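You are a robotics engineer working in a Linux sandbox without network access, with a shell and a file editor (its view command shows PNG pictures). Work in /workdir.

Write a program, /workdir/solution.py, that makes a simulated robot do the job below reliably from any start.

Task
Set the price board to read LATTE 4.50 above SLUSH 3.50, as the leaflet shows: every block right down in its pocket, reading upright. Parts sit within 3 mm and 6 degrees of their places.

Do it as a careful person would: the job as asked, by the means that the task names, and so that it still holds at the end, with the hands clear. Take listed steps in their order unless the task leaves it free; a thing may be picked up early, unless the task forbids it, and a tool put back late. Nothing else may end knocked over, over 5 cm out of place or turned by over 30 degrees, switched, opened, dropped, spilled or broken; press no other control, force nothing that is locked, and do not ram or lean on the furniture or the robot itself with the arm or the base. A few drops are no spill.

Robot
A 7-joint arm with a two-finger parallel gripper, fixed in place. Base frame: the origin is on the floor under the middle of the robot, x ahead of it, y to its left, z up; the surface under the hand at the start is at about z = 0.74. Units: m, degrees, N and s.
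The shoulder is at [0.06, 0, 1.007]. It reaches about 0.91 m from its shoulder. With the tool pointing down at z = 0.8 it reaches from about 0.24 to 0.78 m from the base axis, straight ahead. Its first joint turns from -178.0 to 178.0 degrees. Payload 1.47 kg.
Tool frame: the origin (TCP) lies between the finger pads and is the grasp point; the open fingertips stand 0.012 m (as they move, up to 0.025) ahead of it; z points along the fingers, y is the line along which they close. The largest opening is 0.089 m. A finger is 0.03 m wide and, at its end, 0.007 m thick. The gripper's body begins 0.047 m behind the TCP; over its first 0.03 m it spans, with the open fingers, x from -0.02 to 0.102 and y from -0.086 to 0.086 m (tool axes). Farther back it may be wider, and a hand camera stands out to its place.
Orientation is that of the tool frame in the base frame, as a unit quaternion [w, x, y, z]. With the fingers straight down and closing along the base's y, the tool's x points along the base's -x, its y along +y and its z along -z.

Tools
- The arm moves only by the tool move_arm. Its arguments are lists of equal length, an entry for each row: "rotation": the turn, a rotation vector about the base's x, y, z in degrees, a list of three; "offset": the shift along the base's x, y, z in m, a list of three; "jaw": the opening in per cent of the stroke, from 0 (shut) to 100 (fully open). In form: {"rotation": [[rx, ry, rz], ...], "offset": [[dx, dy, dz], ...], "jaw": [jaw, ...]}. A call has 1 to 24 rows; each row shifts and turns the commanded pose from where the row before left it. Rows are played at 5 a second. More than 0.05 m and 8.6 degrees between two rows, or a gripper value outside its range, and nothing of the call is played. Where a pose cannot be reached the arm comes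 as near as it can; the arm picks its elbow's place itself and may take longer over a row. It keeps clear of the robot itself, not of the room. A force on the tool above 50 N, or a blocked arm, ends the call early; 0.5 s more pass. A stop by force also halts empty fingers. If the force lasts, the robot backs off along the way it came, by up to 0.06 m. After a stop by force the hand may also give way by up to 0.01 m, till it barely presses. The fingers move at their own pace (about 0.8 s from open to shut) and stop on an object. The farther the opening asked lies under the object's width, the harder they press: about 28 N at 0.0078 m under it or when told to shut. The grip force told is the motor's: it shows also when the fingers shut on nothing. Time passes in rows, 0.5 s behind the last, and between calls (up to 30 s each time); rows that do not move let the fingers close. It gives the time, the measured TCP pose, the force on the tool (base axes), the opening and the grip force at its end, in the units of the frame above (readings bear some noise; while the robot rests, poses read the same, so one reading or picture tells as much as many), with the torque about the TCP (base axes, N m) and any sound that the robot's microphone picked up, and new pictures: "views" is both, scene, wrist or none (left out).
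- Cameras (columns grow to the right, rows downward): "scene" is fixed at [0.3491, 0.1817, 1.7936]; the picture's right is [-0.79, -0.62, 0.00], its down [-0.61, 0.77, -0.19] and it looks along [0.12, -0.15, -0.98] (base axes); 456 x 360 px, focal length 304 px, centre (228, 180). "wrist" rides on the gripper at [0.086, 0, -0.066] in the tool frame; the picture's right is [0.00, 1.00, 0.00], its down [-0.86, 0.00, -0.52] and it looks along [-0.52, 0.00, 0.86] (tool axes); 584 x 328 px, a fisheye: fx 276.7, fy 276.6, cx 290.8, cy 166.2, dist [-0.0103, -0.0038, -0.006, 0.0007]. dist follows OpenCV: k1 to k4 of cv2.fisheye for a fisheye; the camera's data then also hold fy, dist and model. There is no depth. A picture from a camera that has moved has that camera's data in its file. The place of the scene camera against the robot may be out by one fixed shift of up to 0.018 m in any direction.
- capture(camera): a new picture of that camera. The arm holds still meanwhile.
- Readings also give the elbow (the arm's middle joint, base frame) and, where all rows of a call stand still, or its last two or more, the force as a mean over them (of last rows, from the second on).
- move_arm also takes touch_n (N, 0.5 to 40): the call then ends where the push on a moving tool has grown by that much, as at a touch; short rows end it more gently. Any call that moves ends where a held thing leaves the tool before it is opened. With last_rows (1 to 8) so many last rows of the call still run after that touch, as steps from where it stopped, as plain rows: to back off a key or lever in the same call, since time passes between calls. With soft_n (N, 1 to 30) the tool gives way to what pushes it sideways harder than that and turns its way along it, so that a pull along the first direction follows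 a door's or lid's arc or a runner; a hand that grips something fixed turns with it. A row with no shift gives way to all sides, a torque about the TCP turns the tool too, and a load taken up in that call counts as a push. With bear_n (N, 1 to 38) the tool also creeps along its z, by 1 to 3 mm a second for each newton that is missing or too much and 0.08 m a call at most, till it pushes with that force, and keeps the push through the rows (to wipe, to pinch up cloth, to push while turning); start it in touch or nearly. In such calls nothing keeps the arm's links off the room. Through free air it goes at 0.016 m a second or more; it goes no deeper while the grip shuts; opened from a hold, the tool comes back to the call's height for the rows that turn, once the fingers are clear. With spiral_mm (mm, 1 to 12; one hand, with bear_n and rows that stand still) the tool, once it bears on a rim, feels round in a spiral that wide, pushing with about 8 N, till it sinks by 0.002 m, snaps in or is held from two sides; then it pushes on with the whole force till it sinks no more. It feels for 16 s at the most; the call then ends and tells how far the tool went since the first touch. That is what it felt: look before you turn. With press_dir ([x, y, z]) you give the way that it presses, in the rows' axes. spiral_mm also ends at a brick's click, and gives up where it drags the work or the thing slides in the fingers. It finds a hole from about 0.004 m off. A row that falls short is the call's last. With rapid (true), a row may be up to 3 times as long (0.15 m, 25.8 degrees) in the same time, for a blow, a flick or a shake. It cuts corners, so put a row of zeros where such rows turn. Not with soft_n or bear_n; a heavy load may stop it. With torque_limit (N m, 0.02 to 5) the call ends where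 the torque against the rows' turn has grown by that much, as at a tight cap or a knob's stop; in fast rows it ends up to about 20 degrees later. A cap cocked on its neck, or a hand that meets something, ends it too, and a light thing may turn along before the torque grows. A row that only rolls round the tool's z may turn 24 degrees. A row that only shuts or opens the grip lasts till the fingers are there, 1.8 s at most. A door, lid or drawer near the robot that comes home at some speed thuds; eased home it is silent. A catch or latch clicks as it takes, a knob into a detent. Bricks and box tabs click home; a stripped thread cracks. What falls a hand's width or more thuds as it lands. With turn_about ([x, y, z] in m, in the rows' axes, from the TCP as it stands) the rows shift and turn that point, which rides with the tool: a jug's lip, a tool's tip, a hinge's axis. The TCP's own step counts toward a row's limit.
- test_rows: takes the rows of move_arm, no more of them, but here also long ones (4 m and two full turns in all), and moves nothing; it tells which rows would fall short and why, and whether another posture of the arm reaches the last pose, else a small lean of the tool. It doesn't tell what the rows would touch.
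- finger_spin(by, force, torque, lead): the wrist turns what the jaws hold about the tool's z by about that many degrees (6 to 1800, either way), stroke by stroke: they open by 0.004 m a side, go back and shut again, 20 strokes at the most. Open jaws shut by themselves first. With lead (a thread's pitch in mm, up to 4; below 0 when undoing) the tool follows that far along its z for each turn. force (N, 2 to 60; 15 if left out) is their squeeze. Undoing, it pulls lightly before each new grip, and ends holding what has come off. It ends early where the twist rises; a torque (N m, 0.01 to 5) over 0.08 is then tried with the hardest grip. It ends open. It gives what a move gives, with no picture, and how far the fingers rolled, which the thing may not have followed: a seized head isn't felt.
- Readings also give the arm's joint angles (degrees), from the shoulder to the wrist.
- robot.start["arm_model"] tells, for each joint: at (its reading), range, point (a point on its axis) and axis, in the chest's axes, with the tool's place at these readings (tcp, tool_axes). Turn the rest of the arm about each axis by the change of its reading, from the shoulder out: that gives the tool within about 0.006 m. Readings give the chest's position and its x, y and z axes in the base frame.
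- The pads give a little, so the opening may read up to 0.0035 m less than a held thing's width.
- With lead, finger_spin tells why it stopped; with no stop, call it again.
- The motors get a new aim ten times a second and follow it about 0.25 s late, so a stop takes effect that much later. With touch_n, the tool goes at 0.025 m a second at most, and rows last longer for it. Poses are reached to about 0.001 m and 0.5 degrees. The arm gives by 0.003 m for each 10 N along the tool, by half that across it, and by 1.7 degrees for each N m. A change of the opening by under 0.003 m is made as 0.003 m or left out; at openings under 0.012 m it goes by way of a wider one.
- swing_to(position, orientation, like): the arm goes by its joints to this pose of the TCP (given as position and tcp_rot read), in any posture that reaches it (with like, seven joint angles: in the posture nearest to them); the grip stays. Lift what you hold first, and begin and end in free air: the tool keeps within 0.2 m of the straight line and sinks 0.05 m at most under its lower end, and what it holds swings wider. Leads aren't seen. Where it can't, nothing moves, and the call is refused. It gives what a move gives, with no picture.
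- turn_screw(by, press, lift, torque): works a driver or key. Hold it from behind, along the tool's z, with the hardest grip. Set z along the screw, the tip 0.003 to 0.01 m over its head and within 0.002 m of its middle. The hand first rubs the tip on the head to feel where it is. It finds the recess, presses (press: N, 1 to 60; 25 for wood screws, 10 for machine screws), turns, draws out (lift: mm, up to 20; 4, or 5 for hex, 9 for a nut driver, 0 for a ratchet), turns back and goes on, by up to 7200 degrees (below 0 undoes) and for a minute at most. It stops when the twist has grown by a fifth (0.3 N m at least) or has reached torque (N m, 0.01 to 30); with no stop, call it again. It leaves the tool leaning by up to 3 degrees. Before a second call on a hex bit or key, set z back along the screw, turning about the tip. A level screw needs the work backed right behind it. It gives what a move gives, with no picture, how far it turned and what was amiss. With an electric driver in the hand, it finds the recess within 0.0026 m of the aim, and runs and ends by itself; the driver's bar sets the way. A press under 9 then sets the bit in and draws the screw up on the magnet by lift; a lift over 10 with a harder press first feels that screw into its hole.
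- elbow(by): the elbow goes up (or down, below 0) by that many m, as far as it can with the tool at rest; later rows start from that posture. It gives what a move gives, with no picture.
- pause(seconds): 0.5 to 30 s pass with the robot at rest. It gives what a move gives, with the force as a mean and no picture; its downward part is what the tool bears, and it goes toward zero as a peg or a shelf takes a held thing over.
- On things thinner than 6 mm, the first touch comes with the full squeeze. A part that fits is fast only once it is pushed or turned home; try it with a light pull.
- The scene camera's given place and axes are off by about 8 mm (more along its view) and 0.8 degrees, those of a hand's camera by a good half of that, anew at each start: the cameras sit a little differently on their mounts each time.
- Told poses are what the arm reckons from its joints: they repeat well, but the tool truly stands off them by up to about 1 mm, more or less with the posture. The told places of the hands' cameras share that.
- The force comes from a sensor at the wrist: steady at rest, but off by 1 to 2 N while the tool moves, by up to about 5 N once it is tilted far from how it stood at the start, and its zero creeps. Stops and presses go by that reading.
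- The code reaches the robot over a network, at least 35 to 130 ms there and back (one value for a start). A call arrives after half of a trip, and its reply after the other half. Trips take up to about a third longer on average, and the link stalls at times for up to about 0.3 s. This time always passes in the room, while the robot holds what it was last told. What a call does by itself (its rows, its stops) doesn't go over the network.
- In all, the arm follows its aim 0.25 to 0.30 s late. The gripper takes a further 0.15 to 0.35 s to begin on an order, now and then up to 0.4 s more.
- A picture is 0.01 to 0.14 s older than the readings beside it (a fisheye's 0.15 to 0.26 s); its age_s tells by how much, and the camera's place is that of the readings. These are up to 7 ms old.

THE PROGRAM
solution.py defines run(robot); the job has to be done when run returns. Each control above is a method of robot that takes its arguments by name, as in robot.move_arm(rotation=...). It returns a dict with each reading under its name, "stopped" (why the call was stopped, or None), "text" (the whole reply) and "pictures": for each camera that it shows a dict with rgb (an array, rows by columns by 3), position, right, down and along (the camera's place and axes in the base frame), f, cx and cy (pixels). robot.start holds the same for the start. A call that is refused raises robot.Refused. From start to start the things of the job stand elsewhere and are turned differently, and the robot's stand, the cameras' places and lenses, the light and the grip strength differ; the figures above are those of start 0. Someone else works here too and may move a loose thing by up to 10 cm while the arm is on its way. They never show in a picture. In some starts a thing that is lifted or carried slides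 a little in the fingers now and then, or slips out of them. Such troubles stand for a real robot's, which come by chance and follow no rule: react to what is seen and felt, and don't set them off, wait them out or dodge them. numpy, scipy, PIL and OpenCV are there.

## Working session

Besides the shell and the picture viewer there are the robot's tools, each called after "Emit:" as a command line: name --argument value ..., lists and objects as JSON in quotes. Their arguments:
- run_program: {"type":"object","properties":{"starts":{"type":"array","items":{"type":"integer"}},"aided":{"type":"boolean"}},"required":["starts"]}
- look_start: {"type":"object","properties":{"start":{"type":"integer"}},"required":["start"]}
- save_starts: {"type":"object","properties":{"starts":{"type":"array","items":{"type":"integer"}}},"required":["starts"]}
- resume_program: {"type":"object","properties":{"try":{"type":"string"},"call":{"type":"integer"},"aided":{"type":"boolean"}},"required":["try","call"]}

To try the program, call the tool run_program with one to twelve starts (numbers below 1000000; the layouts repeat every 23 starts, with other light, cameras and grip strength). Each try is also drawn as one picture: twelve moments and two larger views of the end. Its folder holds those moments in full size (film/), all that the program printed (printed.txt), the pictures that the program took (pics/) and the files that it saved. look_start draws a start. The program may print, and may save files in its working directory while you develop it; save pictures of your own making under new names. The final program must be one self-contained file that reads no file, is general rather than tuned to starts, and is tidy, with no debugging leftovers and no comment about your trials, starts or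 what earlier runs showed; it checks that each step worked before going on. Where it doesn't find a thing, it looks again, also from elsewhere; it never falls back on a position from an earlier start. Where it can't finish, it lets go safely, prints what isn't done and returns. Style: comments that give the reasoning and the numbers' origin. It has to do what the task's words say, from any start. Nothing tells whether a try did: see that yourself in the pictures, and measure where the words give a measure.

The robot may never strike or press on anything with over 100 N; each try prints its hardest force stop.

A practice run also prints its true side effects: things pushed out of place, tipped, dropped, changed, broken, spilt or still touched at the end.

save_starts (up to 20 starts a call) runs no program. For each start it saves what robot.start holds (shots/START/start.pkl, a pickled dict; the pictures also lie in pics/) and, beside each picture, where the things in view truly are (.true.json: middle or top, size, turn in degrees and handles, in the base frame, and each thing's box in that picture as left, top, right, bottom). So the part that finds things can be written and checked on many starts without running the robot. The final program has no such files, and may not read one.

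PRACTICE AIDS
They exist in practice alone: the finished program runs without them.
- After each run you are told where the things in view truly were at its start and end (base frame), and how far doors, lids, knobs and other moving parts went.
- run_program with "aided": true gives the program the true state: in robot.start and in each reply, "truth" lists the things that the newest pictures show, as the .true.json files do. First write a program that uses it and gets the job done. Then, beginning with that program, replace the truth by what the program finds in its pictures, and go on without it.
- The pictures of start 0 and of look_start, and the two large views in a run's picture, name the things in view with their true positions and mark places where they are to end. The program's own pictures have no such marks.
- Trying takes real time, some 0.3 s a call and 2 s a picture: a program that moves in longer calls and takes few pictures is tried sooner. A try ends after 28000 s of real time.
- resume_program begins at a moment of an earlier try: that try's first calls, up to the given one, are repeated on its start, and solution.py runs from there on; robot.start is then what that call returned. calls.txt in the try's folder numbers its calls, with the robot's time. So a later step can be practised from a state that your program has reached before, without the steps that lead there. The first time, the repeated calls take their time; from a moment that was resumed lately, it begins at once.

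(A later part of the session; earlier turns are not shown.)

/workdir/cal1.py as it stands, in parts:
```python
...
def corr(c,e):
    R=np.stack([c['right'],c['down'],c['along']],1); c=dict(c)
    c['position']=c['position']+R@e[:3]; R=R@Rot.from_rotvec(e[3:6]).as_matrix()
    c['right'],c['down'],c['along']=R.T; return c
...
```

Emit:
run_program --starts '[1,3,5,6,13,18]' --aided true

```text
start 1: the program ran to its end; ended at 60 s after 25 calls; force stops 0; side effects: none; picture: runs/007_start1/film.png
truly, at the start (base frame, m): price board middle [0.59, 0.184, 0.751], turned -90.0 degrees; letter block middle [0.734, 0.403, 0.749], turned -62.0 degrees; letter block middle [0.453, 0.061, 0.749], turned -101.0 degrees; letter block middle [0.733, -0.131, 0.749], turned 180.0 degrees; letter block middle [0.633, -0.179, 0.749], turned -103.0 degrees; letter block middle [0.63, 0.45, 0.749], turned -57.0 degrees; number block middle [0.542, -0.068, 0.749], turned -87.0 degrees; number block middle [0.709, 0.239, 0.749], turned -171.0 degrees; number block middle [0.725, 0.506, 0.749], turned -179.0 degrees; letter block middle [0.656, -0.076, 0.749], turned -177.0 degrees; letter block middle [0.674, 0.558, 0.749], turned -106.0 degrees; letter block middle [0.757, 0.046, 0.749], turned -9.0 degrees; letter block middle [0.49, 0.426, 0.749], turned -61.0 degrees; letter block middle [0.734, -0.053, 0.749], turned -176.0 degrees; number block middle [0.743, 0.309, 0.749], turned -106.0 degrees; number block middle [0.55, 0.422, 0.749], turned -89.0 degrees
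truly, at the end (base frame, m): price board middle [0.59, 0.184, 0.751], turned -90.0 degrees; letter block middle [0.734, 0.403, 0.749], turned -62.0 degrees; letter block middle [0.453, 0.061, 0.749], turned -101.0 degrees; letter block middle [0.733, -0.131, 0.749], turned 180.0 degrees; letter block middle [0.605, -0.093, 0.749], turned -106.0 degrees; letter block middle [0.63, 0.45, 0.749], turned -57.0 degrees; number block middle [0.542, -0.068, 0.749], turned -87.0 degrees; number block middle [0.709, 0.239, 0.749], turned -171.0 degrees; number block middle [0.725, 0.506, 0.749], turned -179.0 degrees; letter block middle [0.656, -0.076, 0.749], turned -177.0 degrees; letter block middle [0.674, 0.558, 0.749], turned -106.0 degrees; letter block middle [0.757, 0.046, 0.749], turned -9.0 degrees; letter block middle [0.49, 0.426, 0.749], turned -61.0 degrees; letter block middle [0.734, -0.053, 0.749], turned -176.0 degrees; number block middle [0.743, 0.309, 0.749], turned -106.0 degrees; number block middle [0.55, 0.422, 0.749], turned -89.0 degrees

start 3: the program ran to its end; ended at 61 s after 25 calls; force stops 0; side effects: none; picture: runs/007_start3/film.png
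truly, at the start (base frame, m): price board middle [0.585, 0.105, 0.751], turned -95.0 degrees; letter block middle [0.751, 0.297, 0.749], turned -126.0 degrees; letter block middle [0.464, -0.171, 0.749], turned -75.0 degrees; letter block middle [0.772, -0.151, 0.749], turned 160.0 degrees; letter block middle [0.621, -0.217, 0.749], turned -95.0 degrees; letter block middle [0.638, 0.356, 0.749], turned -95.0 degrees; number block middle [0.611, -0.136, 0.749], turned -79.0 degrees; number block middle [0.744, 0.112, 0.749], turned -176.0 degrees; number block middle [0.815, 0.313, 0.749], turned 146.0 degrees; letter block middle [0.537, -0.183, 0.749], turned -176.0 degrees; letter block middle [0.608, 0.427, 0.749], turned -80.0 degrees; letter block middle [0.722, -0.064, 0.749], turned -6.0 degrees; letter block middle [0.455, 0.376, 0.749], turned 87.0 degrees; letter block middle [0.685, -0.214, 0.749], turned -170.0 degrees; number block middle [0.732, 0.203, 0.749], turned 42.0 degrees; number block middle [0.437, 0.263, 0.749], turned -91.0 degrees
truly, at the end (base frame, m): price board middle [0.585, 0.105, 0.751], turned -95.0 degrees; letter block middle [0.751, 0.297, 0.749], turned -126.0 degrees; letter block middle [0.464, -0.171, 0.749], turned -75.0 degrees; letter block middle [0.772, -0.151, 0.749], turned 160.0 degrees; letter block middle [0.621, -0.217, 0.749], turned -95.0 degrees; letter block middle [0.638, 0.356, 0.749], turned -95.0 degrees; number block middle [0.611, -0.136, 0.749], turned -79.0 degrees; number block middle [0.744, 0.112, 0.749], turned -176.0 degrees; number block middle [0.815, 0.313, 0.749], turned 146.0 degrees; letter block middle [0.537, -0.183, 0.749], turned -176.0 degrees; letter block middle [0.608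, 0.427, 0.749], turned -80.0 degrees; letter block middle [0.722, -0.064, 0.749], turned -6.0 degrees; letter block middle [0.455, 0.376, 0.749], turned 87.0 degrees; letter block middle [0.685, -0.214, 0.749], turned -170.0 degrees; number block middle [0.732, 0.203, 0.749], turned 42.0 degrees; number block middle [0.437, 0.263, 0.749], turned -91.0 degrees

start 5: the program ran to its end; ended at 59 s after 25 calls; force stops 0; side effects: none; picture: runs/007_start5/film.png
truly, at the start (base frame, m): price board middle [0.598, 0.129, 0.751], turned -87.0 degrees; letter block middle [0.717, 0.37, 0.749], turned -83.0 degrees; letter block middle [0.452, -0.085, 0.749], turned -47.0 degrees; letter block middle [0.716, -0.219, 0.749], turned 162.0 degrees; letter block middle [0.645, -0.2, 0.749], turned -65.0 degrees; letter block middle [0.653, 0.366, 0.749], turned -73.0 degrees; number block middle [0.606, -0.121, 0.749], turned -41.0 degrees; number block middle [0.728, 0.192, 0.749], turned -175.0 degrees; number block middle [0.72, 0.474, 0.749], turned -165.0 degrees; letter block middle [0.577, -0.185, 0.749], turned 175.0 degrees; letter block middle [0.641, 0.464, 0.749], turned -130.0 degrees; letter block middle [0.735, -0.004, 0.749], turned 23.0 degrees; letter block middle [0.461, 0.379, 0.749], turned -26.0 degrees; letter block middle [0.705, -0.138, 0.749], turned 162.0 degrees; number block middle [0.728, 0.254, 0.749], turned -101.0 degrees; number block middle [0.456, 0.257, 0.749], turned -117.0 degrees
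truly, at the end (base frame, m): price board middle [0.598, 0.129, 0.751], turned -87.0 degrees; letter block middle [0.717, 0.37, 0.749], turned -83.0 degrees; letter block middle [0.452, -0.085, 0.749], turned -47.0 degrees; letter block middle [0.716, -0.219, 0.749], turned 162.0 degrees; letter block middle [0.645, -0.2, 0.749], turned -65.0 degrees; letter block middle [0.653, 0.366, 0.749], turned -73.0 degrees; number block middle [0.606, -0.121, 0.749], turned -41.0 degrees; number block middle [0.728, 0.192, 0.749], turned -175.0 degrees; number block middle [0.72, 0.474, 0.749], turned -165.0 degrees; letter block middle [0.577, -0.185, 0.749], turned 175.0 degrees; letter block middle [0.641, 0.464, 0.749], turned -130.0 degrees; letter block middle [0.735, -0.004, 0.749], turned 23.0 degrees; letter block middle [0.461, 0.379, 0.749], turned -26.0 degrees; letter block middle [0.705, -0.138, 0.749], turned 162.0 degrees; number block middle [0.728, 0.254, 0.749], turned -101.0 degrees; number block middle [0.456, 0.257, 0.749], turned -117.0 degrees

start 6: the program ran to its end; ended at 57 s after 25 calls; force stops 0; side effects: none; picture: runs/007_start6/film.png
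truly, at the start (base frame, m): price board middle [0.556, 0.203, 0.751], turned 89.0 degrees; letter block middle [0.697, 0.425, 0.749], turned -103.0 degrees; letter block middle [0.418, 0.027, 0.749], turned -73.0 degrees; letter block middle [0.729, -0.067, 0.749], turned -172.0 degrees; letter block middle [0.714, -0.149, 0.749], turned -86.0 degrees; letter block middle [0.637, 0.449, 0.749], turned -70.0 degrees; number block middle [0.575, -0.101, 0.749], turned -71.0 degrees; number block middle [0.677, 0.251, 0.749], turned -160.0 degrees; number block middle [0.747, 0.518, 0.749], turned 168.0 degrees; letter block middle [0.585, -0.041, 0.749], turned -153.0 degrees; letter block middle [0.621, 0.557, 0.749], turned -107.0 degrees; letter block middle [0.682, 0.042, 0.749], turned 26.0 degrees; letter block middle [0.428, 0.448, 0.749], turned -45.0 degrees; letter block middle [0.644, -0.091, 0.749], turned 171.0 degrees; number block middle [0.688, 0.351, 0.749], turned -71.0 degrees; number block middle [0.547, 0.477, 0.749], turned -66.0 degrees
truly, at the end (base frame, m): price board middle [0.556, 0.203, 0.751], turned 89.0 degrees; letter block middle [0.697, 0.425, 0.749], turned -103.0 degrees; letter block middle [0.418, 0.027, 0.749], turned -73.0 degrees; letter block middle [0.729, -0.067, 0.749], turned -172.0 degrees; letter block middle [0.714, -0.149, 0.749], turned -86.0 degrees; letter block middle [0.637, 0.449, 0.749], turned -70.0 degrees; number block middle [0.575, -0.101, 0.749], turned -71.0 degrees; number block middle [0.677, 0.251, 0.749], turned -160.0 degrees; number block middle [0.747, 0.518, 0.749], turned 168.0 degrees; letter block middle [0.585, -0.041, 0.749], turned -153.0 degrees; letter block middle [0.621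, 0.557, 0.749], turned -107.0 degrees; letter block middle [0.682, 0.042, 0.749], turned 26.0 degrees; letter block middle [0.428, 0.448, 0.749], turned -45.0 degrees; letter block middle [0.644, -0.091, 0.749], turned 171.0 degrees; number block middle [0.688, 0.351, 0.749], turned -71.0 degrees; number block middle [0.547, 0.477, 0.749], turned -66.0 degrees

start 13: the program ran to its end; ended at 65 s after 25 calls; force stops 0; side effects: none; picture: runs/007_start13/film.png
truly, at the start (base frame, m): price board middle [0.518, 0.201, 0.751], turned -90.0 degrees; letter block middle [0.683, 0.416, 0.749], turned -116.0 degrees; letter block middle [0.529, -0.071, 0.749], turned -109.0 degrees; letter block middle [0.736, -0.088, 0.749], turned 172.0 degrees; letter block middle [0.644, -0.132, 0.749], turned -70.0 degrees; letter block middle [0.649, 0.338, 0.749], turned -99.0 degrees; number block middle [0.6, -0.065, 0.749], turned -78.0 degrees; number block middle [0.681, 0.221, 0.749], turned 153.0 degrees; number block middle [0.716, 0.546, 0.749], turned -170.0 degrees; letter block middle [0.497, -0.15, 0.749], turned 179.0 degrees; letter block middle [0.583, 0.55, 0.749], turned -67.0 degrees; letter block middle [0.698, 0.068, 0.749], turned 20.0 degrees; letter block middle [0.455, 0.518, 0.749], turned -94.0 degrees; letter block middle [0.747, -0.008, 0.749], turned -161.0 degrees; number block middle [0.709, 0.3, 0.749], turned 178.0 degrees; number block middle [0.442, 0.458, 0.749], turned -114.0 degrees
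truly, at the end (base frame, m): price board middle [0.518, 0.201, 0.751], turned -90.0 degrees; letter block middle [0.683, 0.416, 0.749], turned -116.0 degrees; letter block middle [0.529, -0.071, 0.749], turned -109.0 degrees; letter block middle [0.736, -0.088, 0.749], turned 172.0 degrees; letter block middle [0.644, -0.132, 0.749], turned -70.0 degrees; letter block middle [0.649, 0.338, 0.749], turned -99.0 degrees; number block middle [0.6, -0.065, 0.749], turned -78.0 degrees; number block middle [0.681, 0.221, 0.749], turned 153.0 degrees; number block middle [0.716, 0.546, 0.749], turned -170.0 degrees; letter block middle [0.497, -0.15, 0.749], turned 179.0 degrees; letter block middle [0.583, 0.55, 0.749], turned -67.0 degrees; letter block middle [0.698, 0.068, 0.749], turned 20.0 degrees; letter block middle [0.455, 0.518, 0.749], turned -94.0 degrees; letter block middle [0.747, -0.008, 0.749], turned -161.0 degrees; number block middle [0.709, 0.3, 0.749], turned 178.0 degrees; number block middle [0.442, 0.458, 0.749], turned -114.0 degrees

start 18: the program ran to its end; ended at 64 s after 26 calls; force stops 0; side effects: none; picture: runs/007_start18/film.png
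truly, at the start (base frame, m): price board middle [0.512, 0.205, 0.751], turned -88.0 degrees; letter block middle [0.66, 0.442, 0.749], turned -88.0 degrees; letter block middle [0.514, -0.033, 0.749], turned -72.0 degrees; letter block middle [0.772, -0.107, 0.749], turned -174.0 degrees; letter block middle [0.595, -0.182, 0.749], turned -101.0 degrees; letter block middle [0.584, 0.465, 0.749], turned -81.0 degrees; number block middle [0.678, -0.002, 0.749], turned -66.0 degrees; number block middle [0.641, 0.267, 0.749], turned -179.0 degrees; number block middle [0.747, 0.479, 0.749], turned 135.0 degrees; letter block middle [0.404, -0.115, 0.749], turned 161.0 degrees; letter block middle [0.66, 0.385, 0.749], turned -81.0 degrees; letter block middle [0.687, 0.085, 0.749], turned -2.0 degrees; letter block middle [0.649, 0.49, 0.749], turned -92.0 degrees; letter block middle [0.649, -0.109, 0.749], turned -167.0 degrees; number block middle [0.705, 0.278, 0.749], turned -85.0 degrees; number block middle [0.474, 0.447, 0.749], turned -88.0 degrees
truly, at the end (base frame, m): price board middle [0.512, 0.205, 0.751], turned -88.0 degrees; letter block middle [0.66, 0.442, 0.749], turned -88.0 degrees; letter block middle [0.514, -0.033, 0.749], turned -72.0 degrees; letter block middle [0.772, -0.107, 0.749], turned -174.0 degrees; letter block middle [0.595, -0.182, 0.749], turned -101.0 degrees; letter block middle [0.584, 0.465, 0.749], turned -81.0 degrees; number block middle [0.678, -0.002, 0.749], turned -66.0 degrees; number block middle [0.641, 0.267, 0.749], turned -179.0 degrees; number block middle [0.747, 0.479, 0.749], turned 135.0 degrees; letter block middle [0.404, -0.115, 0.749], turned 161.0 degrees; letter block middle [0.66, 0.385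, 0.749], turned -81.0 degrees; letter block middle [0.687, 0.085, 0.749], turned -2.0 degrees; letter block middle [0.649, 0.49, 0.749], turned -92.0 degrees; letter block middle [0.649, -0.109, 0.749], turned -167.0 degrees; number block middle [0.705, 0.278, 0.749], turned -85.0 degrees; number block middle [0.474, 0.447, 0.749], turned -88.0 degrees
```

```bash
cd /workdir; mkdir -p src; cat > src/a_head.py <<'EOF'
"""Sets the price board to read LATTE 4.50 above SLUSH 3.50.

The blocks are a push fit with about 1 mm of lead-in, which is finer than either the
hand camera's mounting or the arm's reckoning. So the camera is first calibrated on the
board, and each block is aimed from one picture that shows both the held block and its
pocket, in which those errors cancel. A block is pushed into its pocket's mouth, let go,
pressed home with the fingertips and then looked at.

Lengths are in metres and angles in degrees, unless a name or comment says otherwise.
"""
from dataclasses import dataclass

import cv2
import numpy as np
from scipy.interpolate import splev, splprep
from scipy.ndimage import gaussian_filter1d
from scipy.optimize import least_squares
from scipy.spatial.transform import Rotation

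MM = 0.001
UP = np.array([0.0, 0.0, 1.0])

# ------------------------------------------------------------------------- the things
# Sizes were measured in top views made from hand-camera pictures, depths by touch.
# A thing's own frame lies in the middle of its top face: x along the reading
# direction, y towards the head of the letters, z up.
TABLE_GUESS = 0.74                                  # the task's figure; felt at the start
BLOCK = np.array([28, 38, 18]) * MM
BOARD = np.array([390, 160, 22]) * MM
POCKET = np.array([30, 40, 7]) * MM
COLUMNS = np.array([-164.4, -123.4, -82.3, -41.3, -0.3, 70.5, 123.5, 164.5]) * MM
ROWS = np.array([42, -26]) * MM
TEXT = "LATTE450" + "SLUSH350"                      # "$" and "." are printed on the board
POCKETS = np.array([(x, y, 0.0) for y in ROWS for x in COLUMNS])
DOLLARS = np.array([(41.5 * MM, y, 0.0) for y in ROWS])
STANDS_PROUD = BLOCK[2] - POCKET[2]                 # a seated block's top over the board's
LEAFLET_WIDTH, LEAFLET_DEPTH, LEAFLET_HEIGHT = 0.42, 0.195, 0.265
LEAFLET_LEAN = 0.45                                 # its face recedes so much per metre up

EOF
cat > src/b_geom.py <<'EOF'

# --------------------------------------------------------------------------- geometry
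def wrap(angle):
    return (angle + 180.0) % 360.0 - 180.0


def unit(v):
    return v / (np.linalg.norm(v, axis=-1, keepdims=True) + 1e-12)


def turn(axis, angle):
    return Rotation.from_euler(axis, angle, degrees=True).as_matrix()


@dataclass
class Pose:
    R: np.ndarray
    p: np.ndarray

    @staticmethod
    def level(p, yaw=0.0):
        return Pose(turn("z", yaw), np.array(p, float))

    @staticmethod
    def from_vector(v):
        """From a shift and a rotation vector in radians."""
        return Pose(cv2.Rodrigues(np.array(v[3:], float))[0], np.array(v[:3], float))

    def vector(self):
        return np.r_[self.p, Rotation.from_matrix(self.R).as_rotvec()]

    def __matmul__(self, other):
        return Pose(self.R @ other.R, self.R @ other.p + self.p)

    def __call__(self, points):
        return np.asarray(points) @ self.R.T + self.p

    def inverse(self):
        return Pose(self.R.T, -self.R.T @ self.p)

    def shifted(self, by):
        return Pose(self.R, self.p + by)

    @property
    def yaw(self):
        return np.degrees(np.arctan2(self.R[1, 0], self.R[0, 0]))

    @property
    def tilt(self):
        return np.degrees(np.arccos(np.clip(abs(self.R[2, 2]), 0, 1)))


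def grid(*axes):
    """All combinations of the given coordinates, as rows."""
    return np.stack(np.meshgrid(*axes, indexing="ij"), -1).reshape(-1, len(axes))


def box_corners(size, margin=0.0):
    x, y = size[0] / 2 + margin, size[1] / 2 + margin
    return grid([-x, x], [-y, y], [-size[2], margin])

EOF
cat > src/d_view.py <<'EOF'

# --------------------------------------------------------------------------- pictures
class View:
    """A hand-camera picture; mount is the true camera's pose in the told one's frame."""

    def __init__(self, picture, tool, width, mount):
        self.lens = picture
        axes = np.column_stack([picture[k] for k in ("right", "down", "along")])
        self.told = Pose(Rotation.from_matrix(axes).as_matrix(), np.array(picture["position"]))
        self.camera = self.told @ mount
        self.tool = tool
        self.rgb = np.asarray(picture["rgb"], np.float32) / 255
        # The lens blurs light, not pixel values: edges lie true only with gamma undone.
        light = self.rgb ** 2.2
        self.signals = np.dstack([light.mean(2), light[..., 2], light[..., 0] - 0.7 * light[..., 2]])
        rows, columns = self.rgb.shape[:2]
        u, v = np.meshgrid(np.arange(columns), np.arange(rows))
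        # The fisheye's circle ends about 1.05 focal lengths from the centre.
        self.in_lens = np.hypot(u - picture["cx"], v - picture["cy"]) < 1.02 * picture["f"]
        self.in_lens[[0, 1, -2, -1]] = False
        self.clear = self.in_lens & ~self.covered([tool(part) for part in finger_outlines(width)])

    def project(self, points):
        x, y, z = np.moveaxis((np.asarray(points) - self.camera.p) @ self.camera.R, -1, 0)
        r = np.hypot(x, y) + 1e-12
        theta = np.minimum(np.arctan2(r, z), 1.4)        # beyond that the polynomial folds back
        scale = theta * np.polyval([*self.lens["dist"][::-1], 1], theta ** 2) / r
        return np.stack([self.lens["f"] * x * scale + self.lens["cx"],
                         self.lens["fy"] * y * scale + self.lens["cy"]], -1)

    def covered(self, solids):
        """The pixels that convex solids, given by their corners, cover."""
        mask = np.zeros(self.rgb.shape[:2], np.uint8)
        for corners in solids:
            cv2.fillConvexPoly(mask, cv2.convexHull(np.round(self.project(corners)).astype(np.int32)), 1)
        return mask > 0

    def sample(self, image, points):
        return sample(image, self.project(points))

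    def shows(self, points, mask=None):
        return self.sample((self.clear if mask is None else mask).astype(np.float32), points) > 0.99

    def pixel_size(self, point):
        return np.linalg.norm(point - self.camera.p) / self.lens["f"]

    def warmth(self):
        """Red against blue, which shadows leave alone: 0 for the table, 0.3 and more for wood."""
        red, _, blue = np.moveaxis(cv2.GaussianBlur(self.rgb, (0, 0), 0.8), -1, 0)
        warmth = (red - blue) / (red + blue + 0.04)
        return warmth - np.percentile(warmth[self.clear], 20)


def sample(image, pixels):
    """The image at pixel positions of any shape; 0 outside."""
    flat = pixels.reshape(-1, 2).astype(np.float32)
    width = 1024                                         # remap takes only short rows
    padded = np.vstack([flat, np.zeros((-len(flat) % width or width, 2), np.float32)])
    values = cv2.remap(image, padded.reshape(-1, width, 2), None, cv2.INTER_LINEAR)
    return values.reshape(len(padded), -1)[:len(flat)].reshape(pixels.shape[:-1] + image.shape[2:])


class TopView:
    """A square grid of points on a level plane, row by x and column by y."""

    def __init__(self, middle, half_size, step):
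        self.step = step
        ticks = np.arange(-half_size, half_size, step)
        self.points = (grid(ticks, ticks, [0.0]) + middle).reshape(len(ticks), len(ticks), 3)

    def merge(self, views, images):
        """Each point from the view that has it nearest, and where any view has it."""
        nearest = np.full(self.points.shape[:2], np.inf)
        merged = np.zeros(self.points.shape[:2], np.float32)
        for view, image in zip(views, images):
            distance = np.linalg.norm(self.points - view.camera.p, axis=2)
            better = view.shows(self.points) & (distance < nearest)
            merged[better] = view.sample(image, self.points)[better]
            nearest[better] = distance[better]
        return merged, np.isfinite(nearest)

    def best_match(self, image, pattern, radius, yaws):
        """The level pose at which pattern(x, y), a weight in the thing's frame, collects most."""
        ticks = np.arange(-round(radius / self.step), round(radius / self.step) + 1) * self.step
        around = grid(ticks, ticks, [0.0]).reshape(len(ticks), len(ticks), 3)
        best = (-np.inf, None)
        for yaw in yaws:
            local = around @ turn("z", yaw)
            kernel = pattern(local[..., 0], local[..., 1]).astype(np.float32)
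            scores = cv2.filter2D(image, -1, kernel, borderType=cv2.BORDER_CONSTANT)
            if scores.max() > best[0]:
                at = np.unravel_index(scores.argmax(), scores.shape)
                best = (scores.max(), Pose.level(self.points[at], yaw))
        return best


# ----------------------------------------------------------------------- edge fitting
GREY, BLUE, YELLOW = range(3)                            # the planes of View.signals


@dataclass
class Edges:
    """Points on a thing's edges, in its own frame. The signal rises towards across."""
    points: np.ndarray
    along: np.ndarray
    across: np.ndarray
    signal: np.ndarray

    @staticmethod
    def line(start, end, across, signal, count):
        start, end = np.array(start, float), np.array(end, float)
        # The ends are left out: the blur rounds corners.
        points = start + np.outer((np.arange(count) + 1) / (count + 1), end - start)
        return Edges(points, np.tile(unit(end - start), (count, 1)),
                     np.tile(np.array(across, float), (count, 1)), np.full(count, signal))

    @staticmethod
    def joined(parts):
        return Edges(*(np.concatenate([getattr(part, name) for part in parts])
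                       for name in ("points", "along", "across", "signal")))

    def subset(self, keep):
        return Edges(self.points[keep], self.along[keep], self.across[keep], self.signal[keep])


def sides(size):
    """Ends and outward direction of the four sides of a rectangle about the origin."""
    half = np.array([size[0] / 2, size[1] / 2, 0.0])
    for out in np.array([(1, 0, 0), (-1, 0, 0), (0, 1, 0), (0, -1, 0)], float):
        along = np.cross(UP, out)
        yield (out - along) * half, (out + along) * half, out


def find_edges(view, pose, edges, reach):
    """Looks up to reach pixels across each edge point for the steepest rise.

    Gives the pixels found, the directions searched in, and a weight from 0 to 1.
    """
    pixels = view.project(pose(edges.points))
    along = unit(view.project(pose(edges.points + 0.1 * MM * edges.along)) - pixels)
    normal = along[:, ::-1] * [-1, 1]
    rising = view.project(pose(edges.points + 0.1 * MM * edges.across)) - pixels
    normal *= np.sign((normal * rising).sum(1))[:, None]
    step, rim = 0.25, 8                                  # pixels; samples to spare at each end
    steps = np.arange(-round(reach / step) - rim, round(reach / step) + rim + 1) * step
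    spots = (pixels[:, None, None] + steps[None, :, None, None] * normal[:, None, None]
             + np.arange(-1.5, 2)[None, None, :, None] * along[:, None, None])
    each = np.arange(len(pixels))
    values = sample(view.signals, spots).mean(2)
    slope = gaussian_filter1d(values[each, :, edges.signal], 3, axis=1, order=1) / step
    at = slope[:, rim:-rim].argmax(1) + rim
    before, peak, after = (slope[each, at + k] for k in (-1, 0, 1))
    offset = steps[at] + step * np.clip((after - before) / (4 * peak - 2 * before - 2 * after + 1e-9), -1, 1)
    # Noise gives a slope of up to 4 % of the brightness per pixel, a good edge 20 % and more.
    contrast = peak / (values[each, at, GREY] + 0.003)
    weight = np.clip((contrast - 0.04) / 0.16, 0, 1) * (peak > before) * (peak > after)
    return pixels + offset[:, None] * normal, normal, weight


@dataclass
class Fit:
    pose: Pose
    spread: np.ndarray          # standard errors of shift and turn (radians), in the thing's frame
    edges: Edges
    matched: np.ndarray         # for each edge point: found within a pixel of the fitted pose

    @property
    def share(self):
        return self.matched.mean() if len(self.matched) else 0.0


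def freedom(shift, rise, tilt, yaw):
    """How far a pose is expected to be off: sideways, in height, in tilt and in yaw."""
    return np.array([shift, shift, rise, *np.radians([tilt, tilt, yaw])])


def fit_edges(view, guess, edges_at, expected, reaches):
    """Moves the guess till the model edges_at(pose) lies on the picture's edges."""
    noise = 0.4                                          # pixels, for one point
    change, information = np.zeros(6), np.diag(expected ** -2.0)
    edges, matched = None, np.zeros(0, bool)
    for reach in reaches:
        edges = edges_at(guess @ Pose.from_vector(change))
        if len(edges.points) < 8:
            matched = np.zeros(len(edges.points), bool)
            break
        found, normal, weight = find_edges(view, guess @ Pose.from_vector(change), edges, reach)

        def misses(at):
            return ((view.project((guess @ Pose.from_vector(at))(edges.points)) - found) * normal).sum(1)

        miss = misses(change)
        slopes = np.column_stack([(misses(change + 1e-5 * e) - miss) / 1e-5 for e in np.eye(6)])
        move = np.zeros(6)
        for scale in (reach / 2, reach / 4, max(reach / 6, noise), max(reach / 8, noise)):
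            w = weight / (1 + ((miss + slopes @ move) / scale) ** 2) / noise ** 2
            information = slopes.T @ (w[:, None] * slopes) + np.diag(expected ** -2.0)
            move = -np.linalg.solve(information, slopes.T @ (w * miss) + change / expected ** 2)
        change += move
        matched = (weight > 0) & (abs(miss + slopes @ move) < 1.0)
    return Fit(guess @ Pose.from_vector(change), np.sqrt(np.diag(np.linalg.inv(information))), edges, matched)

EOF
cat > src/c_hand.py <<'EOF'

# --------------------------------------------------------------------------- the hand
STROKE = 0.089
FINGER_WIDTH, FINGER_THICKNESS = 0.030, 0.007


def tip_length(width):
    """How far the fingertips stand ahead of the TCP; they swing on links. Felt on the table."""
    return np.interp(width, [0, 0.028, 0.038, 0.045, 0.053, 0.07, 0.089],
                     [0.0243, 0.0249, 0.0241, 0.0234, 0.0223, 0.0185, 0.012])


def finger_outlines(width):
    """Convex solids in the tool frame that cover the fingers in a picture, with some margin."""
    inner, tip = width / 2 - 2 * MM, tip_length(width)
    solids = []
    for side in (1, -1):
        pad = grid([-0.017, 0.017], [inner, inner + 0.0125], [tip + 2 * MM, tip - 0.04])
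        knuckle = grid([-0.017, 0.018], [inner, inner + 0.018], [tip - 0.015, tip - 0.06])
        link = np.vstack([grid([-0.017, 0.021], [inner, inner + 0.024], [tip - 0.036]),
                          grid([-0.017, 0.021], [inner, 0.075], [-0.05])])
        solids += [part * [1, side, 1] for part in (pad, knuckle, link)]
    return solids

EOF
cat > src/e_board.py <<'EOF'

# -------------------------------------------------------------- the board and leaflet
def pocket_pose(board, index, rise=STANDS_PROUD):
    """Where the top face of a block in that pocket lies."""
    return board @ Pose.level(POCKETS[index] + rise * UP)


def fit_board(view, guess, expected, reaches, filled=(), hiding=()):
    """Fits the board's outline and the rims of its empty pockets; hiding are blocks' poses."""
    outline = [Edges.line(a, b, out, BLUE, round(np.linalg.norm(a - b) / 0.005)) for a, b, out in sides(BOARD)]
    rims = [Edges.line(a + at, b + at, out, GREY, 7)
            for index, at in enumerate(POCKETS) if index not in filled for a, b, out in sides(POCKET)]
    model = Edges.joined(outline + rims)

    def edges_at(pose):
        blocks = [pocket_pose(pose, index) for index in filled]
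        hidden = view.covered([b(box_corners([*BLOCK[:2], STANDS_PROUD], 2 * MM)) for b in blocks]
                              + [b(box_corners(BLOCK, 2 * MM)) for b in hiding])
        sight = unit(pose.inverse()(view.camera.p) - model.points)
        # Seen from outside, the outline is a dull crease rather than an edge against the table.
        usable = (model.signal == GREY) | ((sight * model.across).sum(1) < -0.02)
        # At a glancing angle a pixel spans too much of the board.
        usable &= sight[:, 2] > 0.4
        return model.subset(usable & view.shows(pose(model.points), view.clear & ~hidden))

    return fit_edges(view, guess, edges_at, expected, reaches)


def board_seen(fit):
    """The outline fits both ways round; the rims only the right one."""
    rims = fit.matched[fit.edges.signal == GREY]
    return fit.matched.sum() >= 30 and fit.share > 0.6 and (len(rims) < 20 or rims.mean() > 0.55)


def search_board(views, table):
    """The board's rough pose: a wood-coloured rectangle of its size, with "$" right of the middle."""
    top = TopView([0.5, 0.0, table + BOARD[2]], 0.7, 4 * MM)
    warmth, seen = top.merge(views, [view.warmth() for view in views])
    wood = (np.clip((warmth - 0.24) / 0.08, -1, 1) * seen).astype(np.float32)

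    def pattern(x, y):
        beyond = np.maximum(abs(x) - BOARD[0] / 2, abs(y) - BOARD[1] / 2)
        inside, around = beyond < 0, (beyond >= 0) & (beyond < 0.025)
        return inside / inside.sum() - around / around.sum()

    score, pose = top.best_match(wood, pattern, 0.25, np.arange(0, 180, 3))
    if score < 1.0:                                      # of 2 for a perfect match
        return None
    _, pose = top.best_match(wood, pattern, 0.25, pose.yaw + np.arange(-2, 2.1, 0.5))

    def whiteness(board):
        spots = board(DOLLARS[:, None] + grid([-0.005, 0, 0.005], [-0.008, 0, 0.008], [0.0]))
        shown = [view.sample(view.rgb[..., 2], spots)[view.shows(spots)] for view in views]
        return np.concatenate(shown + [np.zeros(1)]).mean()

    return max((pose, pose @ Pose.level([0, 0, 0], 180)), key=whiteness)


def search_leaflet(views, table):
    """The middle of the leaflet's foot, x along it and y pointing behind it; or None.

    It is the one long straight border with table before it and pale, neutral paper behind.
    """
    top = TopView([0.5, 0.0, table], 0.7, 4 * MM)
    warmth, seen = top.merge(views, [view.warmth() for view in views])
    grey, _ = top.merge(views, [view.rgb.mean(2) for view in views])
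    paper = np.clip((warmth - 0.14) / 0.04, -1, 1)
    paper[(paper > 0) & ((warmth > 0.4) | (grey < 0.6 * np.median(grey[seen])))] = 0

    def pattern(x, y):
        half = LEAFLET_WIDTH / 2
        behind = (abs(x) < half) & (y > 0) & (y < 0.024)
        before = (abs(x) < half + 0.03) & (y > -0.02) & (y < 0.012) & ((y <= 0) | (abs(x) > half + 0.01))
        return behind / behind.sum() - before / before.sum()

    score, pose = top.best_match((paper * seen).astype(np.float32), pattern, 0.25, np.arange(-135, -44, 1.5))
    return pose if score > 1.0 else None


def calibrate(views, boards, board_top):
    """The camera's mount, from the board's pose as fitted in several views.

    Seen from different sides, the board stays level, at its felt height and in one place
    only if the mount is right. Gives the mount, the board and each view's misfit.
    """
    in_camera = [view.camera.inverse() @ board for view, board in zip(views, boards)]
    arm_error = freedom(0.6 * MM, 0.5 * MM, 0.12, 0.1)
    mount_error = np.r_[[6 * MM] * 3, np.radians([0.6] * 3)]

    def unpack(x):
        return Pose.from_vector(x[:6]), Pose.level([x[6], x[7], board_top], np.degrees(x[8]))

    def errors(x):
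        mount, board = unpack(x)
        each = [(board.inverse() @ view.told @ mount @ seen).vector() / arm_error
                for view, seen in zip(views, in_camera)]
        return np.concatenate(each + [x[:6] / mount_error])

    start = np.r_[np.zeros(6), boards[-1].p[:2], np.radians(boards[-1].yaw)]
    result = least_squares(errors, start, loss="soft_l1", f_scale=2.0, x_scale=1e-3)
    return (*unpack(result.x), abs(result.fun[:-6]).reshape(-1, 6).max(1))

EOF
cat > build.sh <<'EOF'
cat src/[a-z]_*.py > ${1:-lib.py}
EOF
sh build.sh
cat > data.py <<'EOF'
import pickle,glob,numpy as np,cv2
from lib import *
I=Pose.level([0,0,0])
def tool_of(d):
    w,x,y,z=d['tcp_rot']; return Pose(Rotation.from_quat([x,y,z,w]).as_matrix(),np.array(d['position']))
def mk(d,mount=I): return View(d['pictures']['wrist'],tool_of(d),d['width'],mount)
def load(run): return [(t,d) for t,d in pickle.load(open(run+'/log.pkl','rb')) if 'wrist' in d.get('pictures',{})]
def save(n,im):
    if im.dtype!=np.uint8: im=(np.clip(im,0,1)*255).astype(np.uint8)
    cv2.imwrite('v/'+n+'.png',im[...,::-1] if im.ndim==3 else im)
def tile(ims,n):
    ims=list(ims)+[np.zeros_like(ims[0])]*(-len(ims)%n)
    return np.vstack([np.hstack(ims[i:i+n]) for i in range(0,len(ims),n)])
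def draw(v,fits=(),k=2,gamma=.7):
    im=cv2.resize((v.rgb**gamma*255).astype(np.uint8),None,fx=k,fy=k,interpolation=cv2.INTER_CUBIC)
    cs,_=cv2.findContours(v.clear.astype(np.uint8),cv2.RETR_LIST,cv2.CHAIN_APPROX_NONE)
    cv2.drawContours(im,[c*k for c in cs],-1,(0,255,255),1)
    for f in fits:
        for p,m in zip(v.project(f.pose(f.edges.points)),f.matched):
            cv2.circle(im,tuple(np.round(((p+.5)*k-.5)*16).astype(int)),16,(0,255,0) if m else (255,0,255),-1,cv2.LINE_AA,4)
    return im
EOF
cat > t1.py <<'EOF'
from data import *
import time
ims=[];M={}
for run in sorted(glob.glob('runs/007_*')):
    L=load(run); t0=time.time()
    sv=[mk(d) for t,d in L if t=='survey']
    b=search_board(sv,.74); lf=search_leaflet(sv,.74)
    tr={x['name']:x for t,d in L for x in d['truth'] if 'block' not in x['name']}
    tb=tr['price board']; tl=tr.get('leaflet')
    print(run,np.round(b.p-tb['centre'],4),round(wrap(b.yaw-tb['yaw']),1),'leaf',lf and (np.round(lf([0,.0965,0]),3),round(lf.yaw,1)),tl and (tl['centre'],tl['yaw']),round(time.time()-t0,1))
    cv=[mk(d) for t,d in L if t=='cal']
    fs=[fit_board(v,b,freedom(.006,.005,.6,1),(10,7,4,3,2,2)) for v in cv]
    print('  ',[(round(f.share,2),len(f.matched),bool(board_seen(f))) for f in fs])
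    m,B,mis=calibrate(cv,[f.pose for f in fs],.762)
    print('  ',np.round(m.p*1e3,1),np.round(np.degrees(m.vector()[3:]),2),np.round((B.p-tb['centre'])[:2]*1e3,1),round(wrap(B.yaw-tb['yaw']),2),np.round(mis,1))
    M[run]=(m,B)
    d=[d for t,d in L if t=='cal'][len(ims)%5]; v=mk(d,m)
    ims.append(draw(v,[fit_board(v,B,freedom(.002,.001,.2,.5),(4,2,2))],k=1))
pickle.dump(M,open('mounts.pkl','wb'))
save('a',tile(ims,3))
EOF
python3 t1.py
```

```text
runs/007_start1 [0.002 0.    0.011] 0.5 leaf (array([0.6  , 0.169, 0.74 ]), np.float64(-91.5)) None 0.7
   [(np.float64(0.98), 597, True), (np.float64(0.96), 463, True), (np.float64(0.99), 584, True), (np.float64(0.97), 477, True), (np.float64(0.96), 376, True)]
   [-0.9  1.  -2.7] [-0.07 -0.13  0.02] [-0.9  0.7] -0.73 [1.5 1.8 0.7 0.8 1.1]
runs/007_start13 [-0.002 -0.001  0.011] 1.0 leaf None None 0.6
   [(np.float64(0.98), 589, True), (np.float64(0.98), 461, True), (np.float64(0.99), 562, True), (np.float64(0.98), 465, True), (np.float64(0.97), 355, True)]
   [ 1.1 -2.4  4.7] [-0.27 -0.15  0.47] [-0.3 -0.7] -0.29 [1.2 0.8 1.3 1.5 0.9]
runs/007_start18 [0.004 0.003 0.011] 1.5 leaf None ([0.851, 0.175, 0.873], -94.0) 0.6
   [(np.float64(0.96), 599, True), (np.float64(0.95), 464, True), (np.float64(0.97), 577, True), (np.float64(0.95), 480, True), (np.float64(0.96), 379, True)]
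   [-0.3  3.1 -5.2] [0.13 0.12 0.16] [0.3 0. ] 0.26 [0.5 1.2 0.7 0.3 0.8]
runs/007_start3 [0.003 0.003 0.011] 0.5 leaf None None 0.6
   [(np.float64(0.99), 593, True), (np.float64(0.97), 481, True), (np.float64(0.98), 568, True), (np.float64(0.98), 462, True), (np.float64(0.98), 365, True)]
   [ 1.5 -1.  -1. ] [-0.52 -0.3   0.21] [0.  0.1] -0.43 [1.2 1.8 0.4 0.8 1. ]
runs/007_start5 [-0.002  0.007  0.011] 0.0 leaf (array([0.896, 0.175, 0.74 ]), np.float64(-93.0)) None 0.7
   [(np.float64(0.93), 597, True), (np.float64(0.91), 470, True), (np.float64(0.96), 586, True), (np.float64(0.95), 475, True), (np.float64(0.92), 378, True)]
   [ 2.6  0.9 -5.6] [-0.02  0.01  0.11] [ 0.2 -0.3] -0.44 [0.6 1.2 1.1 1.5 1.2]
runs/007_start6 [-0.004 -0.003  0.011] 1.0 leaf (array([0.836, 0.211, 0.74 ]), np.float64(-93.0)) None 0.7
   [(np.float64(0.98), 554, True), (np.float64(0.95), 495, True), (np.float64(0.98), 620, True), (np.float64(0.98), 485, True), (np.float64(0.95), 397, True)]
   [ 1.9 -3.2 -8.8] [ 0.39 -0.45  0.13] [ 0.5 -0.6] -0.32 [1.4 2.2 0.8 1.1 1.2]
```

View /workdir/v/a.png

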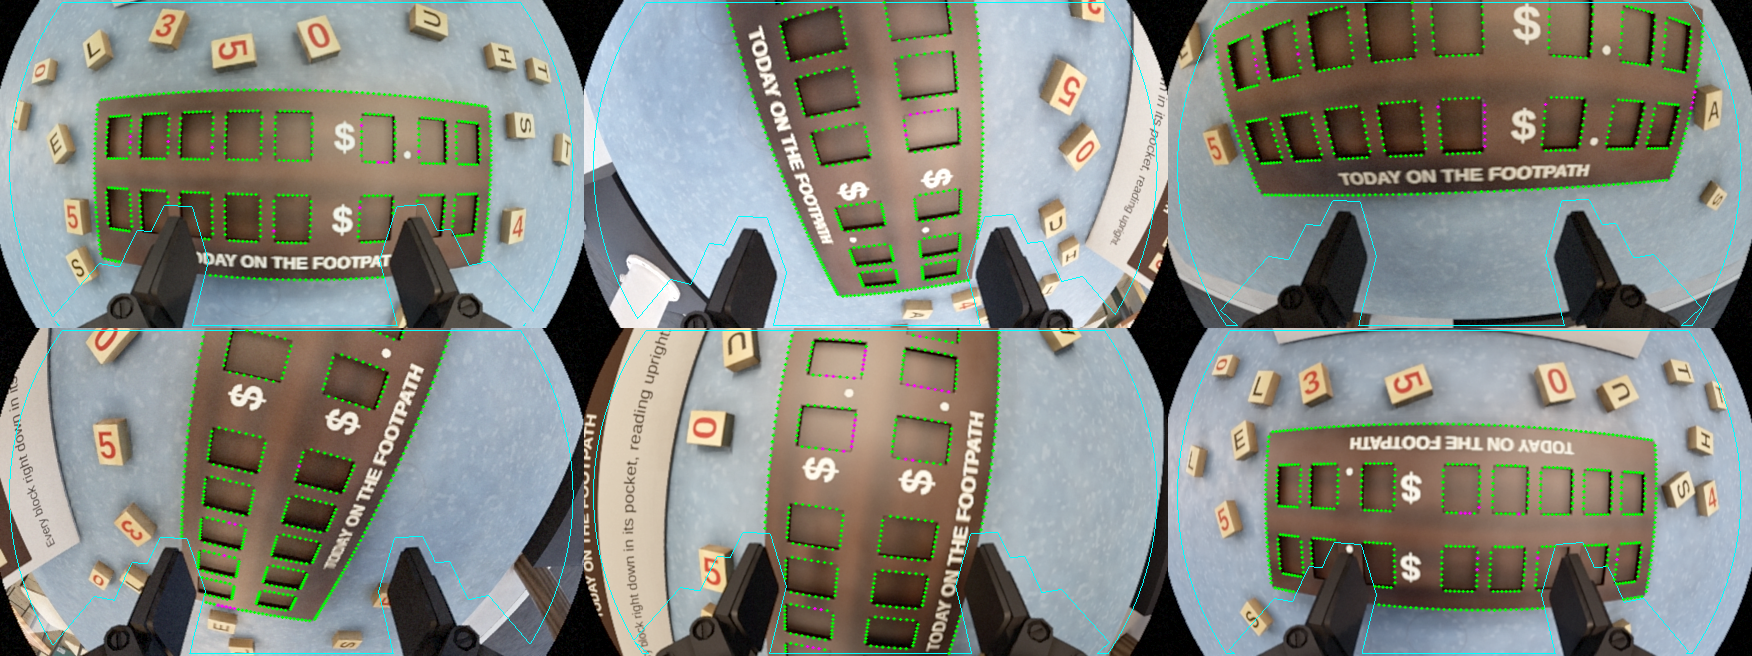

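```bash
cd /workdir; cat > t2.py <<'EOF'
from data import *
M=pickle.load(open('mounts.pkl','rb'))
ims=[]
for run in sorted(glob.glob('runs/007_*')):
    L=load(run); sv=[mk(d,M[run][0]) for t,d in L if t=='survey']
    top=TopView([0.5,0,.74],.7,.004)
    w,seen=top.merge(sv,[v.warmth() for v in sv])
    rgb=np.dstack([top.merge(sv,[v.rgb[...,k].copy() for v in sv])[0] for k in range(3)])
    ims.append(np.vstack([rgb[::-1,::-1][40:240],cv2.applyColorMap(np.clip(w*400,0,255).astype(np.uint8),cv2.COLORMAP_TURBO)[::-1,::-1,::-1][40:240]/255]))
save('a',cv2.resize(tile(ims,3),None,fx=1.4,fy=1.4))
# faces
def block_edges(view,pose):
    eye=pose.inverse()(view.camera.p); parts=[]; d=BLOCK[2]*UP
    for a,b,out in sides(BLOCK):
        if (eye-a)@out>0: parts.append(Edges.line(a-d,b-d,-out,YELLOW,10))
        else: parts.append(Edges.line(a,b,-out,YELLOW,10))
    e=Edges.joined(parts); return e.subset(view.shows(pose(e.points)))
F={}
for run in sorted(glob.glob('runs/007_*')):
    L=load(run)
    first=[x for x in pickle.load(open('shots/%s/start.pkl'%run.split('start')[1],'rb')).get('truth',[])]
    import json
    T=json.load(open('shots/%s/pics/000_scene.true.json'%run.split('start')[1]))['things'][1:]
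    lab={tuple(x['centre']):TEXT[i] for i,x in enumerate(T)}
    for t,d in L:
        v=mk(d,M[run][0])
        for x in d['truth']:
            ch=lab.get(tuple(x['centre']))
            if ch is None and x['name']=='number block': ch='0'
            if ch is None: continue
            g=Pose.level(np.add(x['centre'],.009*UP),x['yaw'])
            s=v.camera.p-g.p
            if np.linalg.norm(s)>.2 or unit(s)[2]<.72 or not v.shows(g(box_corners(BLOCK))).all(): continue
            f=fit_edges(v,g,lambda p:block_edges(v,p),freedom(.001,.0003,.05,1),(4,2,2))
            if f.share<.6: continue
            xs=np.arange(-18,18.01,.125)*MM; ys=np.arange(23,-23.01,-.125)*MM
            P=np.dstack([*np.meshgrid(xs,ys),np.zeros((len(ys),len(xs)))])
            im=v.sample(v.rgb[...,1]**2.2,f.pose(P))
            F.setdefault(ch,[]).append(im)
print({k:len(v) for k,v in F.items()})
A={}
for ch,l in F.items():
    l=[i/np.percentile(i[50:-50,50:-50],75) for i in l]; ref=np.mean(l,0).astype(np.float32)
    mask=np.zeros(ref.shape,np.uint8); mask[60:-60,52:-52]=1
    Ws=[cv2.findTransformECC(ref[60:-60,52:-52].copy(),i.astype(np.float32),np.float32([[1,0,52],[0,1,60]]),cv2.MOTION_EUCLIDEAN,(3,50,1e-5),None,5)[1] for i in l]
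    Ws=[np.float32(np.c_[W[:,:2],W[:,2]-W[:,:2]@[52,60]]) for W in Ws]
    sh=np.array([W@[144,184,1]-[144,184] for W in Ws])/8; print(ch,np.round(sh.mean(0),2),np.round(sh.std(0),2),end=' | ')
    A[ch]=np.mean([cv2.warpAffine(i,W,ref.shape[::-1],flags=cv2.INTER_LINEAR|cv2.WARP_INVERSE_MAP,borderMode=cv2.BORDER_REPLICATE) for i,W in zip(l,Ws)],0)
pickle.dump(A,open('faces.pkl','wb'))
ims=[]
for ch in sorted(A):
    im=np.dstack([np.clip(A[ch]*.85,0,1)**.6]*3)
    for k in range(-15,16,5): im[:,144+8*k]*=[1,.6,.6]
    for k in range(-20,21,5): im[184+8*k]*=[1,.6,.6]
    ims.append(im)
save('b',tile(ims,6))
EOF
python3 t2.py
```

```text
{'T': 17, 'H': 10, '4': 10, 'S': 18, 'U': 6, 'A': 9, '5': 14, '3': 9, 'L': 15, 'E': 7, '0': 8}
T [ 0.   -0.06] [0.24 0.72] | H [ 0.03 -0.31] [0.58 1.2 ] | 4 [0.02 0.01] [0.47 0.29] | S [-0.02 -0.  ] [0.48 0.17] | U [-0.05  0.  ] [0.61 0.07] | A [ 0.01 -0.  ] [0.33 0.27] | Traceback (most recent call last):
  File "/workdir/t2.py", line 45, in <module>
    Ws=[cv2.findTransformECC(ref[60:-60,52:-52].copy(),i.astype(np.float32),np.float32([[1,0,52],[0,1,60]]),cv2.MOTION_EUCLIDEAN,(3,50,1e-5),None,5)[1] for i in l]
        ~~~~~~~~~~~~~~~~~~~~^^^^^^^^^^^^^^^^^^^^^^^^^^^^^^^^^^^^^^^^^^^^^^^^^^^^^^^^^^^^^^^^^^^^^^^^^^^^^^^^^^^^^^^^^^^^^^^^^^^^^^^^^^^^^^^^^^^^^^^^
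cv2.error: OpenCV(4.12.0) /io/opencv/modules/video/src/ecc.cpp:589: error: (-7:Iterations do not converge) The algorithm stopped before its convergence. The correlation is going to be minimized. Images may be uncorrelated or non-overlapped in function 'findTransformECC'
```

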